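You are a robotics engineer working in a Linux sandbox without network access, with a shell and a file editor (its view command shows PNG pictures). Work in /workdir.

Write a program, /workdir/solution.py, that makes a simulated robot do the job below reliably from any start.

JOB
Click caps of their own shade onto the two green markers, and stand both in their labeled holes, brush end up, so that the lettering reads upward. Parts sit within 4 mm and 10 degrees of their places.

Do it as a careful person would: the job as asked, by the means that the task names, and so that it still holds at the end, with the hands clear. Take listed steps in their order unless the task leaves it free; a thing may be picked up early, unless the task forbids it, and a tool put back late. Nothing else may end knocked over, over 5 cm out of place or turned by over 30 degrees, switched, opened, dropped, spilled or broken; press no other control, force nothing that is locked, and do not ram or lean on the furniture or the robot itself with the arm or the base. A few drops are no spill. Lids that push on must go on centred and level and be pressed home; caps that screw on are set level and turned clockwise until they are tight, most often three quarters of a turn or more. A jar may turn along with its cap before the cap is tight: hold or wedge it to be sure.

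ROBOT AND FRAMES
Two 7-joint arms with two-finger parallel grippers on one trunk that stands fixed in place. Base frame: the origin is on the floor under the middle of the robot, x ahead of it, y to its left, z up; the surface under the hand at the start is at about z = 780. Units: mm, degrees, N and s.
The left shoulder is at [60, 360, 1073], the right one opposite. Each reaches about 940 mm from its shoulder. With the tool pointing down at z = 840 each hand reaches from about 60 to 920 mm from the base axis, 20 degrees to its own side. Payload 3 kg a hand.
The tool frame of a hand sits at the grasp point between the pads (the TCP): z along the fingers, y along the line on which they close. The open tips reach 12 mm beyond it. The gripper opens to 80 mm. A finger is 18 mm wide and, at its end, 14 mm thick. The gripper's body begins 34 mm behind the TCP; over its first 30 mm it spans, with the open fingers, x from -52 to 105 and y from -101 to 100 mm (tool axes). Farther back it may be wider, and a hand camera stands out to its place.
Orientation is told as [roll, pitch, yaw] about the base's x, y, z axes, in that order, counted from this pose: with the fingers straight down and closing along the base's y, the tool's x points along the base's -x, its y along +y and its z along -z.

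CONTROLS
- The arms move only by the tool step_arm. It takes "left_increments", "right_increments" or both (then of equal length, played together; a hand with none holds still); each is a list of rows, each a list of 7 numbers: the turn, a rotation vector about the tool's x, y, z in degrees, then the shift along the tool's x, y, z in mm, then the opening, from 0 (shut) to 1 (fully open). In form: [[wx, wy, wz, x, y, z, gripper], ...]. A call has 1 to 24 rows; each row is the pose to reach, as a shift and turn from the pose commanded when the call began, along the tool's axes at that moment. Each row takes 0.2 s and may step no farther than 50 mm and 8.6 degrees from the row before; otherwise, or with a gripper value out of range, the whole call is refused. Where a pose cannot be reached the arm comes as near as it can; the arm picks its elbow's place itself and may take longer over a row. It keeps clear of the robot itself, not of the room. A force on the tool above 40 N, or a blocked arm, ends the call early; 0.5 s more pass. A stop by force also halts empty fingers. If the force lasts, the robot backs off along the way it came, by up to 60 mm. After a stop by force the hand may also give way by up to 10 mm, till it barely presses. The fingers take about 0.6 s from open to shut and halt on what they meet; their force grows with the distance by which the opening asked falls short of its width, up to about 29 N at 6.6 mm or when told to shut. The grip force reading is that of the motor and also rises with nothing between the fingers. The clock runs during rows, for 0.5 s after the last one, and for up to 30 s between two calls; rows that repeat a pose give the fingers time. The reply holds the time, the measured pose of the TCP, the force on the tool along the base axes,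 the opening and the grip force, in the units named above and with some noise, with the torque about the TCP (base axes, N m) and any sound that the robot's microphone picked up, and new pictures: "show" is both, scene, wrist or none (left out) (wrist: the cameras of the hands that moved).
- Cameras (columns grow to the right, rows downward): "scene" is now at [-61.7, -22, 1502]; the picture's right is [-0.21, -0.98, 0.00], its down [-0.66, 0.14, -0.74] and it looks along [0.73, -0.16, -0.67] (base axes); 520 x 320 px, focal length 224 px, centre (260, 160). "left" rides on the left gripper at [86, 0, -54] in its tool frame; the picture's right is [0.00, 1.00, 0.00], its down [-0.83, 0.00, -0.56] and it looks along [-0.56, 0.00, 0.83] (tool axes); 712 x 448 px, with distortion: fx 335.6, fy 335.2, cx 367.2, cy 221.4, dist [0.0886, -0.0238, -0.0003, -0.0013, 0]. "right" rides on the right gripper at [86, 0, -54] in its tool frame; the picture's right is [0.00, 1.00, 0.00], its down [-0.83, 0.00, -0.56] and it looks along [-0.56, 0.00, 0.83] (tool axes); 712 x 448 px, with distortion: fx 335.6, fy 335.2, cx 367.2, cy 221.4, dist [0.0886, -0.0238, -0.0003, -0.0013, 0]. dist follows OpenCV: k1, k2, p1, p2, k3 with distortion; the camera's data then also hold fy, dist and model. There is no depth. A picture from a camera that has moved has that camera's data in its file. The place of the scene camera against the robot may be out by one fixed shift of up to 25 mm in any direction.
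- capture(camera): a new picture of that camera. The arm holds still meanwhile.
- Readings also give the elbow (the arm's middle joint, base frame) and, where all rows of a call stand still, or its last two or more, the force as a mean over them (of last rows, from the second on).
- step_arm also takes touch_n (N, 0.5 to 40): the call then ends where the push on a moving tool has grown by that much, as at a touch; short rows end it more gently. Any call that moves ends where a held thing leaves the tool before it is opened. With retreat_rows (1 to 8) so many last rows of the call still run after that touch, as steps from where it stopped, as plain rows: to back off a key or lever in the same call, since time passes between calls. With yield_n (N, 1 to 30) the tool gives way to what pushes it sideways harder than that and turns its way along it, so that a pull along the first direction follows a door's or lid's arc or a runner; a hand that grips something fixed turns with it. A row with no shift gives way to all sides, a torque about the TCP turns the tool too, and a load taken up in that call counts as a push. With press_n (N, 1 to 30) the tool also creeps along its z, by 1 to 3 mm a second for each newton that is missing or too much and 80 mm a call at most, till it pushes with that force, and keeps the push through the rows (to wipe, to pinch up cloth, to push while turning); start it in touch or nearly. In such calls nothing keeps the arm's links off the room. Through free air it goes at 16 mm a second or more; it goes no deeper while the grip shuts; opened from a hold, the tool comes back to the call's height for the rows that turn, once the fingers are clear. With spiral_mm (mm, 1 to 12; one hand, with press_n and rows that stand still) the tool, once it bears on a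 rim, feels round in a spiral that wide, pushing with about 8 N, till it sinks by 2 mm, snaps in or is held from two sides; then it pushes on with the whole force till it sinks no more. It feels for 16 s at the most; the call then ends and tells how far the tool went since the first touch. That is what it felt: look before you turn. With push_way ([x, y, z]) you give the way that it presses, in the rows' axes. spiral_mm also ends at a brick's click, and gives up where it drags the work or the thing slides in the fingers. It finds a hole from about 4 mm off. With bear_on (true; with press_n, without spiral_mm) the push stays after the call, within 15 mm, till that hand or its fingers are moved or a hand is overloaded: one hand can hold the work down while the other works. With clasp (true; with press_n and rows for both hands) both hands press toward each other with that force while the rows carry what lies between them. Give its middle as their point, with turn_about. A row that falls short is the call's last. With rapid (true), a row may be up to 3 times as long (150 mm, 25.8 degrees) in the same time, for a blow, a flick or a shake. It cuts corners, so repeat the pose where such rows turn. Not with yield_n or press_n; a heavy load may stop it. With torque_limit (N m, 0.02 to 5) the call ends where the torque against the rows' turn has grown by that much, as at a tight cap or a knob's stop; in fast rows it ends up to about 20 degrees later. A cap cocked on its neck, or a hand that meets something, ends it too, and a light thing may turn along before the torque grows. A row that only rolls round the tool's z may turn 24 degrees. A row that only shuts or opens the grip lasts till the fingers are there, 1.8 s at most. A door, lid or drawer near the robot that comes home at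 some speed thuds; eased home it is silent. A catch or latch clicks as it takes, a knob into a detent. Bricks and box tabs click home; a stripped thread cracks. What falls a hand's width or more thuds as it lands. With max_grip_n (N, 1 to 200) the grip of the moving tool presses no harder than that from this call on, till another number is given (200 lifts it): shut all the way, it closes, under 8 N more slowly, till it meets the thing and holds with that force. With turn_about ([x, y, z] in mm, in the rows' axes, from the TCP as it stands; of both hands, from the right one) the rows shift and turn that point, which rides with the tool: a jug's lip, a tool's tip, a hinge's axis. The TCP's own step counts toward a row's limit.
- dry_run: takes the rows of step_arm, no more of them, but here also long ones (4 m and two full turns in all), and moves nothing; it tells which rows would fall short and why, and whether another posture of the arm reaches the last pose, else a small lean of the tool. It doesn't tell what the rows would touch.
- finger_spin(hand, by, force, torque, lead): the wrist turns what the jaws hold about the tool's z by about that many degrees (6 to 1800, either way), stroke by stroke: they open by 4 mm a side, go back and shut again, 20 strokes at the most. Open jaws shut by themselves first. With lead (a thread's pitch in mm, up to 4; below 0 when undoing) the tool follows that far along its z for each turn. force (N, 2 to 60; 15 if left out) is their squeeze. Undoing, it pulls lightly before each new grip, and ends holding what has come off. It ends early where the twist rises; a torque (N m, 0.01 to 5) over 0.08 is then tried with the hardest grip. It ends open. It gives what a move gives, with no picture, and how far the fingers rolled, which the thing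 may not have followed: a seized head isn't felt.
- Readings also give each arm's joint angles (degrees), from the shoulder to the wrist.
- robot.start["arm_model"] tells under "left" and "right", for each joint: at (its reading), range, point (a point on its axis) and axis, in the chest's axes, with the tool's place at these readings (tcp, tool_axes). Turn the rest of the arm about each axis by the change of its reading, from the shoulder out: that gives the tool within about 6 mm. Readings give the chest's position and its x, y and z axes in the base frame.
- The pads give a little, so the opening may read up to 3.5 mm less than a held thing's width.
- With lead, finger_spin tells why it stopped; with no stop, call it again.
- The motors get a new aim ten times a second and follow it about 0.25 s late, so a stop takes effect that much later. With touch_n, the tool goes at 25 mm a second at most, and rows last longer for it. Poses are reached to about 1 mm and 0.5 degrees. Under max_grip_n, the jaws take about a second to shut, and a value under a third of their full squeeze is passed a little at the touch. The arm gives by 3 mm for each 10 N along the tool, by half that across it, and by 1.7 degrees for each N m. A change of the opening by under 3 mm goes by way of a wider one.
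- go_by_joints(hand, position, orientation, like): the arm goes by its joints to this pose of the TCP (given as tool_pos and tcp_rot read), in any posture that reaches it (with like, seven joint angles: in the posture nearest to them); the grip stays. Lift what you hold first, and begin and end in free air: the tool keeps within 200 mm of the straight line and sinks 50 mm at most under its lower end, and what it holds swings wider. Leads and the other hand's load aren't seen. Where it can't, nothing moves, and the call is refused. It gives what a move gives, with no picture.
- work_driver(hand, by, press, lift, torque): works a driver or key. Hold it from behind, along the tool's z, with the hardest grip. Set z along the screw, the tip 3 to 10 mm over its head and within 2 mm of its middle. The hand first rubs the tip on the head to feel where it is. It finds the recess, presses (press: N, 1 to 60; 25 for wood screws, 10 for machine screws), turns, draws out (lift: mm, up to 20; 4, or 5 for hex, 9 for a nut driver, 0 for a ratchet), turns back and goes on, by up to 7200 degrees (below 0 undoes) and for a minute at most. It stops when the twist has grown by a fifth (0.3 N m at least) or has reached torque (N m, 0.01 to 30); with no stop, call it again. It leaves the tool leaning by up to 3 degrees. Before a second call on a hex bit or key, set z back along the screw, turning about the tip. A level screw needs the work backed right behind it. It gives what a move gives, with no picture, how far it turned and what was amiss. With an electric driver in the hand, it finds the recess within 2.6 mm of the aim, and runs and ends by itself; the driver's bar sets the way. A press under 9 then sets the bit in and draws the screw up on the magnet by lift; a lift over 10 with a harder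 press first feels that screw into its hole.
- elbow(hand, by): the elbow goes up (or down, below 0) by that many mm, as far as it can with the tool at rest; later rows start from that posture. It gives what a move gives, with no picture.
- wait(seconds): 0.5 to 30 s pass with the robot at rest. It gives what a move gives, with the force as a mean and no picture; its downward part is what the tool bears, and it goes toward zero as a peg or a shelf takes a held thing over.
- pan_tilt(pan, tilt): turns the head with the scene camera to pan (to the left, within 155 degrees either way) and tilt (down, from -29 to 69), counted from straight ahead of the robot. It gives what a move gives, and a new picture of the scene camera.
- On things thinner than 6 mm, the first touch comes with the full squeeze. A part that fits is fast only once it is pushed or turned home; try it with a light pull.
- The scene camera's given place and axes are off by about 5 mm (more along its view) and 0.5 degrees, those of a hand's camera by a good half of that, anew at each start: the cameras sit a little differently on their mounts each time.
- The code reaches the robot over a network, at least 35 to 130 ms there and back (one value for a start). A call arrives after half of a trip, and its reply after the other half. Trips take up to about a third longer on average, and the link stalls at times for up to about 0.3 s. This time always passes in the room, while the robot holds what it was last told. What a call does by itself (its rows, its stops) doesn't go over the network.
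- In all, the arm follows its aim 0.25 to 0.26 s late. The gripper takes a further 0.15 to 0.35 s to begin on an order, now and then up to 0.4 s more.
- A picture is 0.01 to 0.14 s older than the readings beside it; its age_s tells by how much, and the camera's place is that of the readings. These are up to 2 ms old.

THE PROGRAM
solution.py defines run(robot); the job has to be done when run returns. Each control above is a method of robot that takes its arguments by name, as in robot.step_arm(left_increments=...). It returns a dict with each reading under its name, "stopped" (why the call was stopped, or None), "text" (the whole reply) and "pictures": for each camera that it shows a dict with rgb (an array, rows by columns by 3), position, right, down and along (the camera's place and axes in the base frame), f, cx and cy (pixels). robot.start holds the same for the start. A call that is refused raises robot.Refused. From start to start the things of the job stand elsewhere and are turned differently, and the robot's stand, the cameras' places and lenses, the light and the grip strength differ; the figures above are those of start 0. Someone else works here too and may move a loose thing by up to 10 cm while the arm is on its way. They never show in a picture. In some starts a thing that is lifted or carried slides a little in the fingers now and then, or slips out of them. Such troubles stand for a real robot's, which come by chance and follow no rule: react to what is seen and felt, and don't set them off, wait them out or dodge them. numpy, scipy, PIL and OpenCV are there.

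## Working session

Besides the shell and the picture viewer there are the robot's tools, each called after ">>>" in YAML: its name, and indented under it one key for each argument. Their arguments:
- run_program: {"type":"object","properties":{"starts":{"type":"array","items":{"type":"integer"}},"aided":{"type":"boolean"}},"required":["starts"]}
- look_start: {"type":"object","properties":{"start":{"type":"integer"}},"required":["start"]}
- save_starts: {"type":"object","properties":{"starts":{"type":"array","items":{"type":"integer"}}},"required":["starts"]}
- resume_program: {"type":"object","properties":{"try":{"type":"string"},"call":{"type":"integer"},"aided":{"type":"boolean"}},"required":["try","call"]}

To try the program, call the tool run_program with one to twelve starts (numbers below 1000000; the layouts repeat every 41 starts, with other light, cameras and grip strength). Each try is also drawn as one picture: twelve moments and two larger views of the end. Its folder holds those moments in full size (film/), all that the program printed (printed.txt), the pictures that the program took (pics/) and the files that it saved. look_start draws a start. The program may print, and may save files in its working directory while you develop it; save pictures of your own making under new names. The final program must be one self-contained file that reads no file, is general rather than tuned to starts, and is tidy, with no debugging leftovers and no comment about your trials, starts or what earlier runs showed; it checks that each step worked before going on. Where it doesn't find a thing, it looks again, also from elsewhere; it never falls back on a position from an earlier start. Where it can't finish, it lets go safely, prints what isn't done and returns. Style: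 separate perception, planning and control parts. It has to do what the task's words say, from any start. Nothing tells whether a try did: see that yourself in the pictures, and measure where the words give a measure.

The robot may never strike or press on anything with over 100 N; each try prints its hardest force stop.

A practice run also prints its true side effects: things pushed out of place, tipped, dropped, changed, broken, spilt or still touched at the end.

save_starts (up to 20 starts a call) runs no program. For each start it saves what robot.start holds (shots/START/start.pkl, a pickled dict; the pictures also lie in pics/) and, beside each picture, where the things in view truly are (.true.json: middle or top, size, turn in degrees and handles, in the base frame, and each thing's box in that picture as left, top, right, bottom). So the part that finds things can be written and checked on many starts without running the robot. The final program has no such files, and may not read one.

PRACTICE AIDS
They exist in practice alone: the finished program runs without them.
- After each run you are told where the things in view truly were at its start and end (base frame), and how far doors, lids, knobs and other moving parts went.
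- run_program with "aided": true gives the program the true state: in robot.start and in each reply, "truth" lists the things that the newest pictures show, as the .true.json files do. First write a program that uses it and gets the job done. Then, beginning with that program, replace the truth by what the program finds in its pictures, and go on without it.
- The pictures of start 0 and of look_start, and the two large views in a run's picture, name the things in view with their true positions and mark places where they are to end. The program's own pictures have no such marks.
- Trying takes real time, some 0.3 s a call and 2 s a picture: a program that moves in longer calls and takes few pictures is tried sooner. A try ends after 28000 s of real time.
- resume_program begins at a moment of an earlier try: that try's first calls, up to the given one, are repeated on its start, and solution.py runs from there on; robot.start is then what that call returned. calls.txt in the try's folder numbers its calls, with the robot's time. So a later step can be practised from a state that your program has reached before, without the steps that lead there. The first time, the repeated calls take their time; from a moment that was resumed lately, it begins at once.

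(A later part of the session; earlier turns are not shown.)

View /workdir/final_montage_0.png

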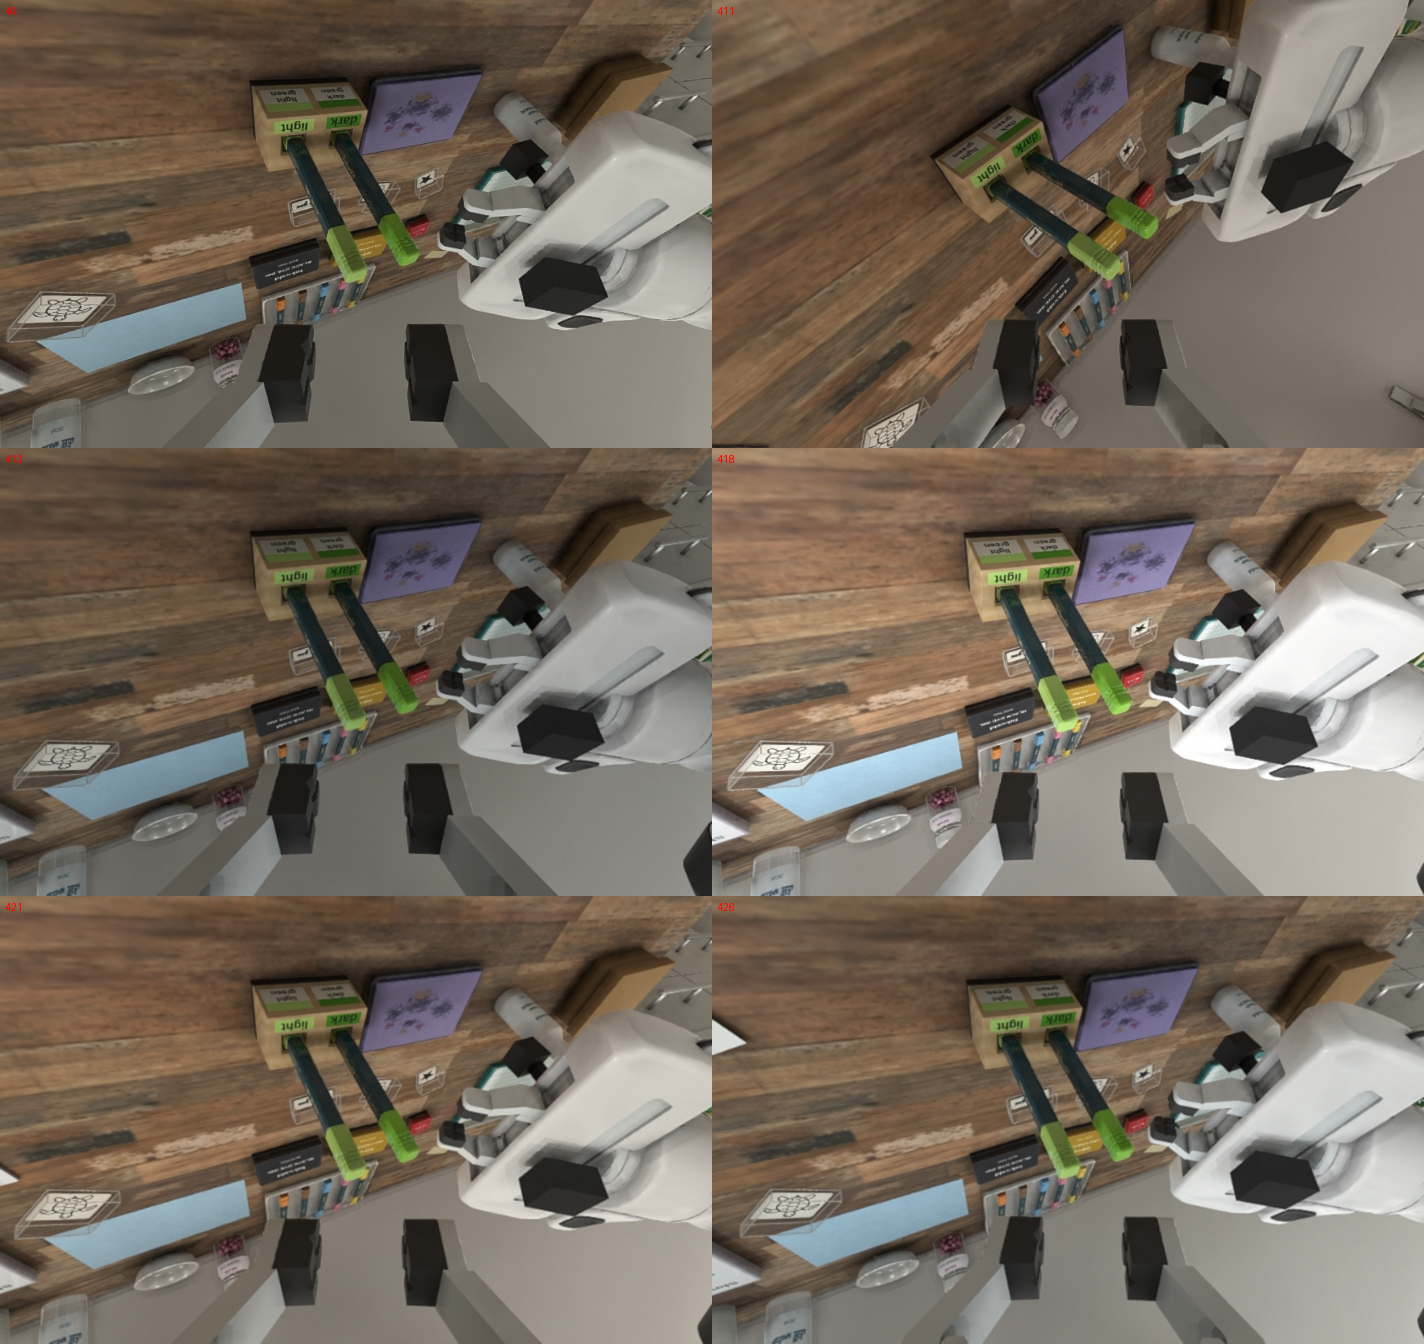

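View /workdir/final_montage_1.png

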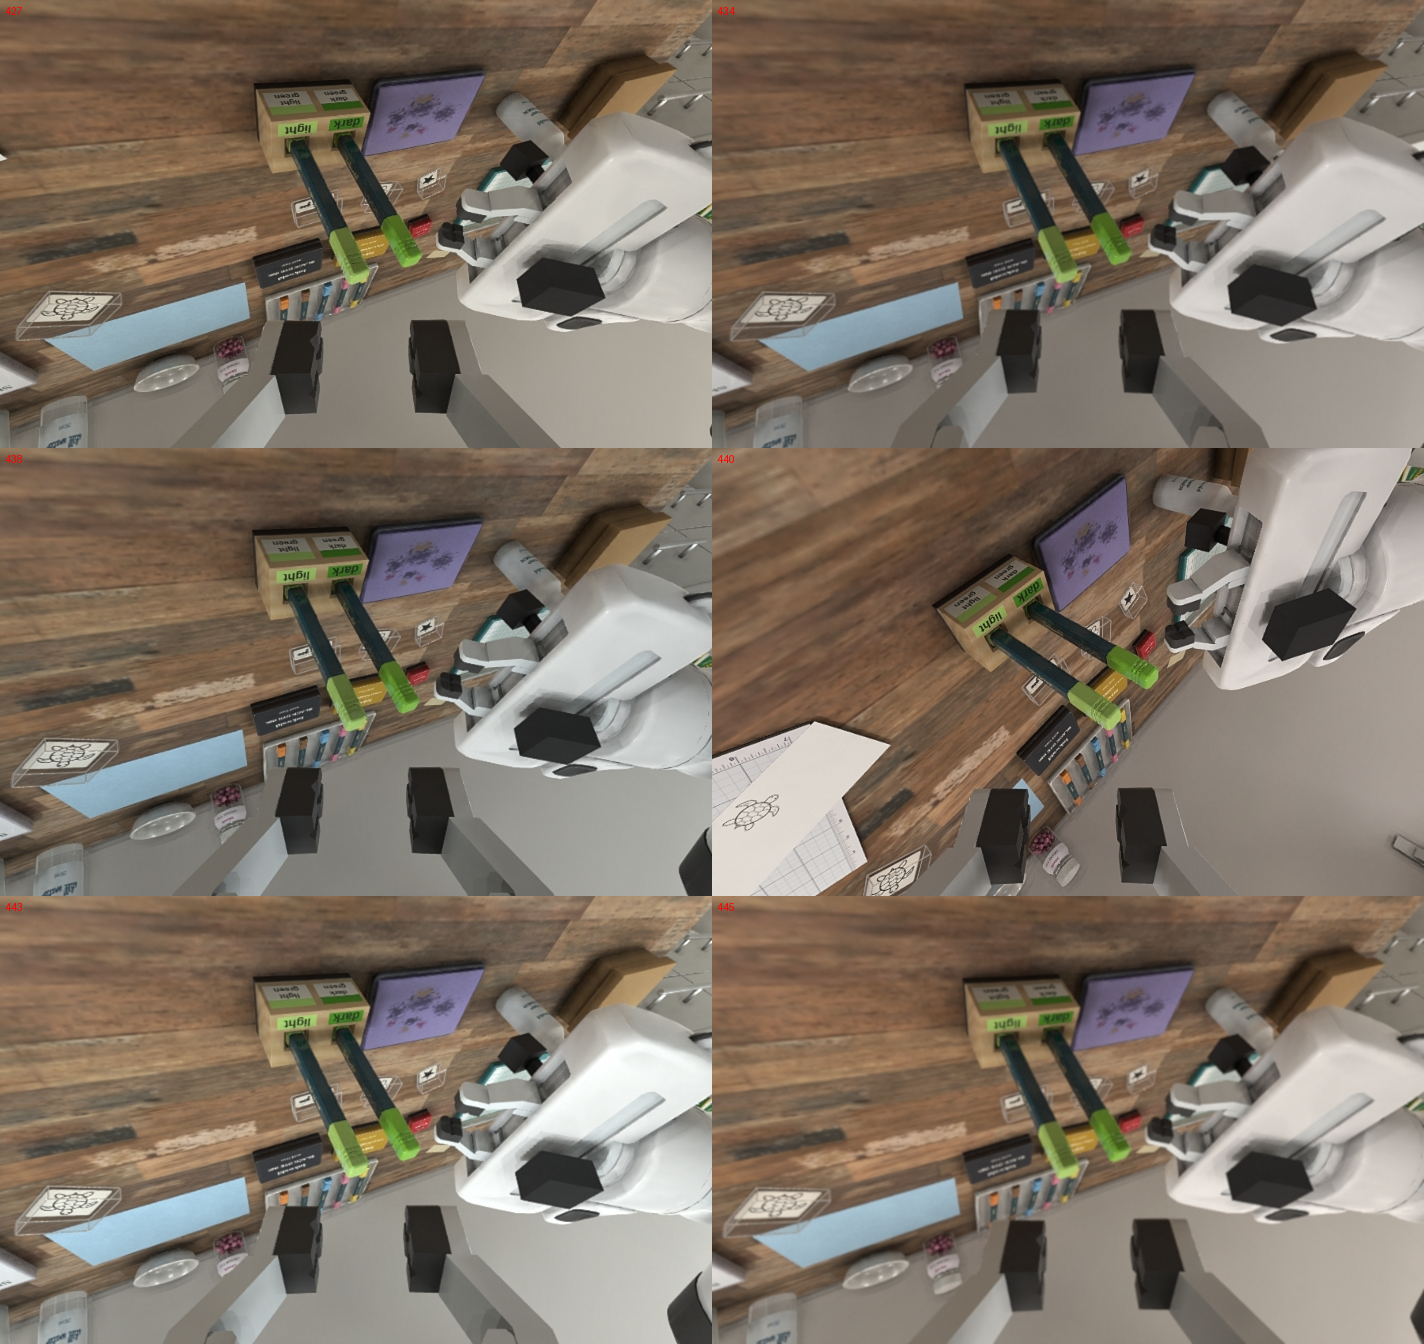

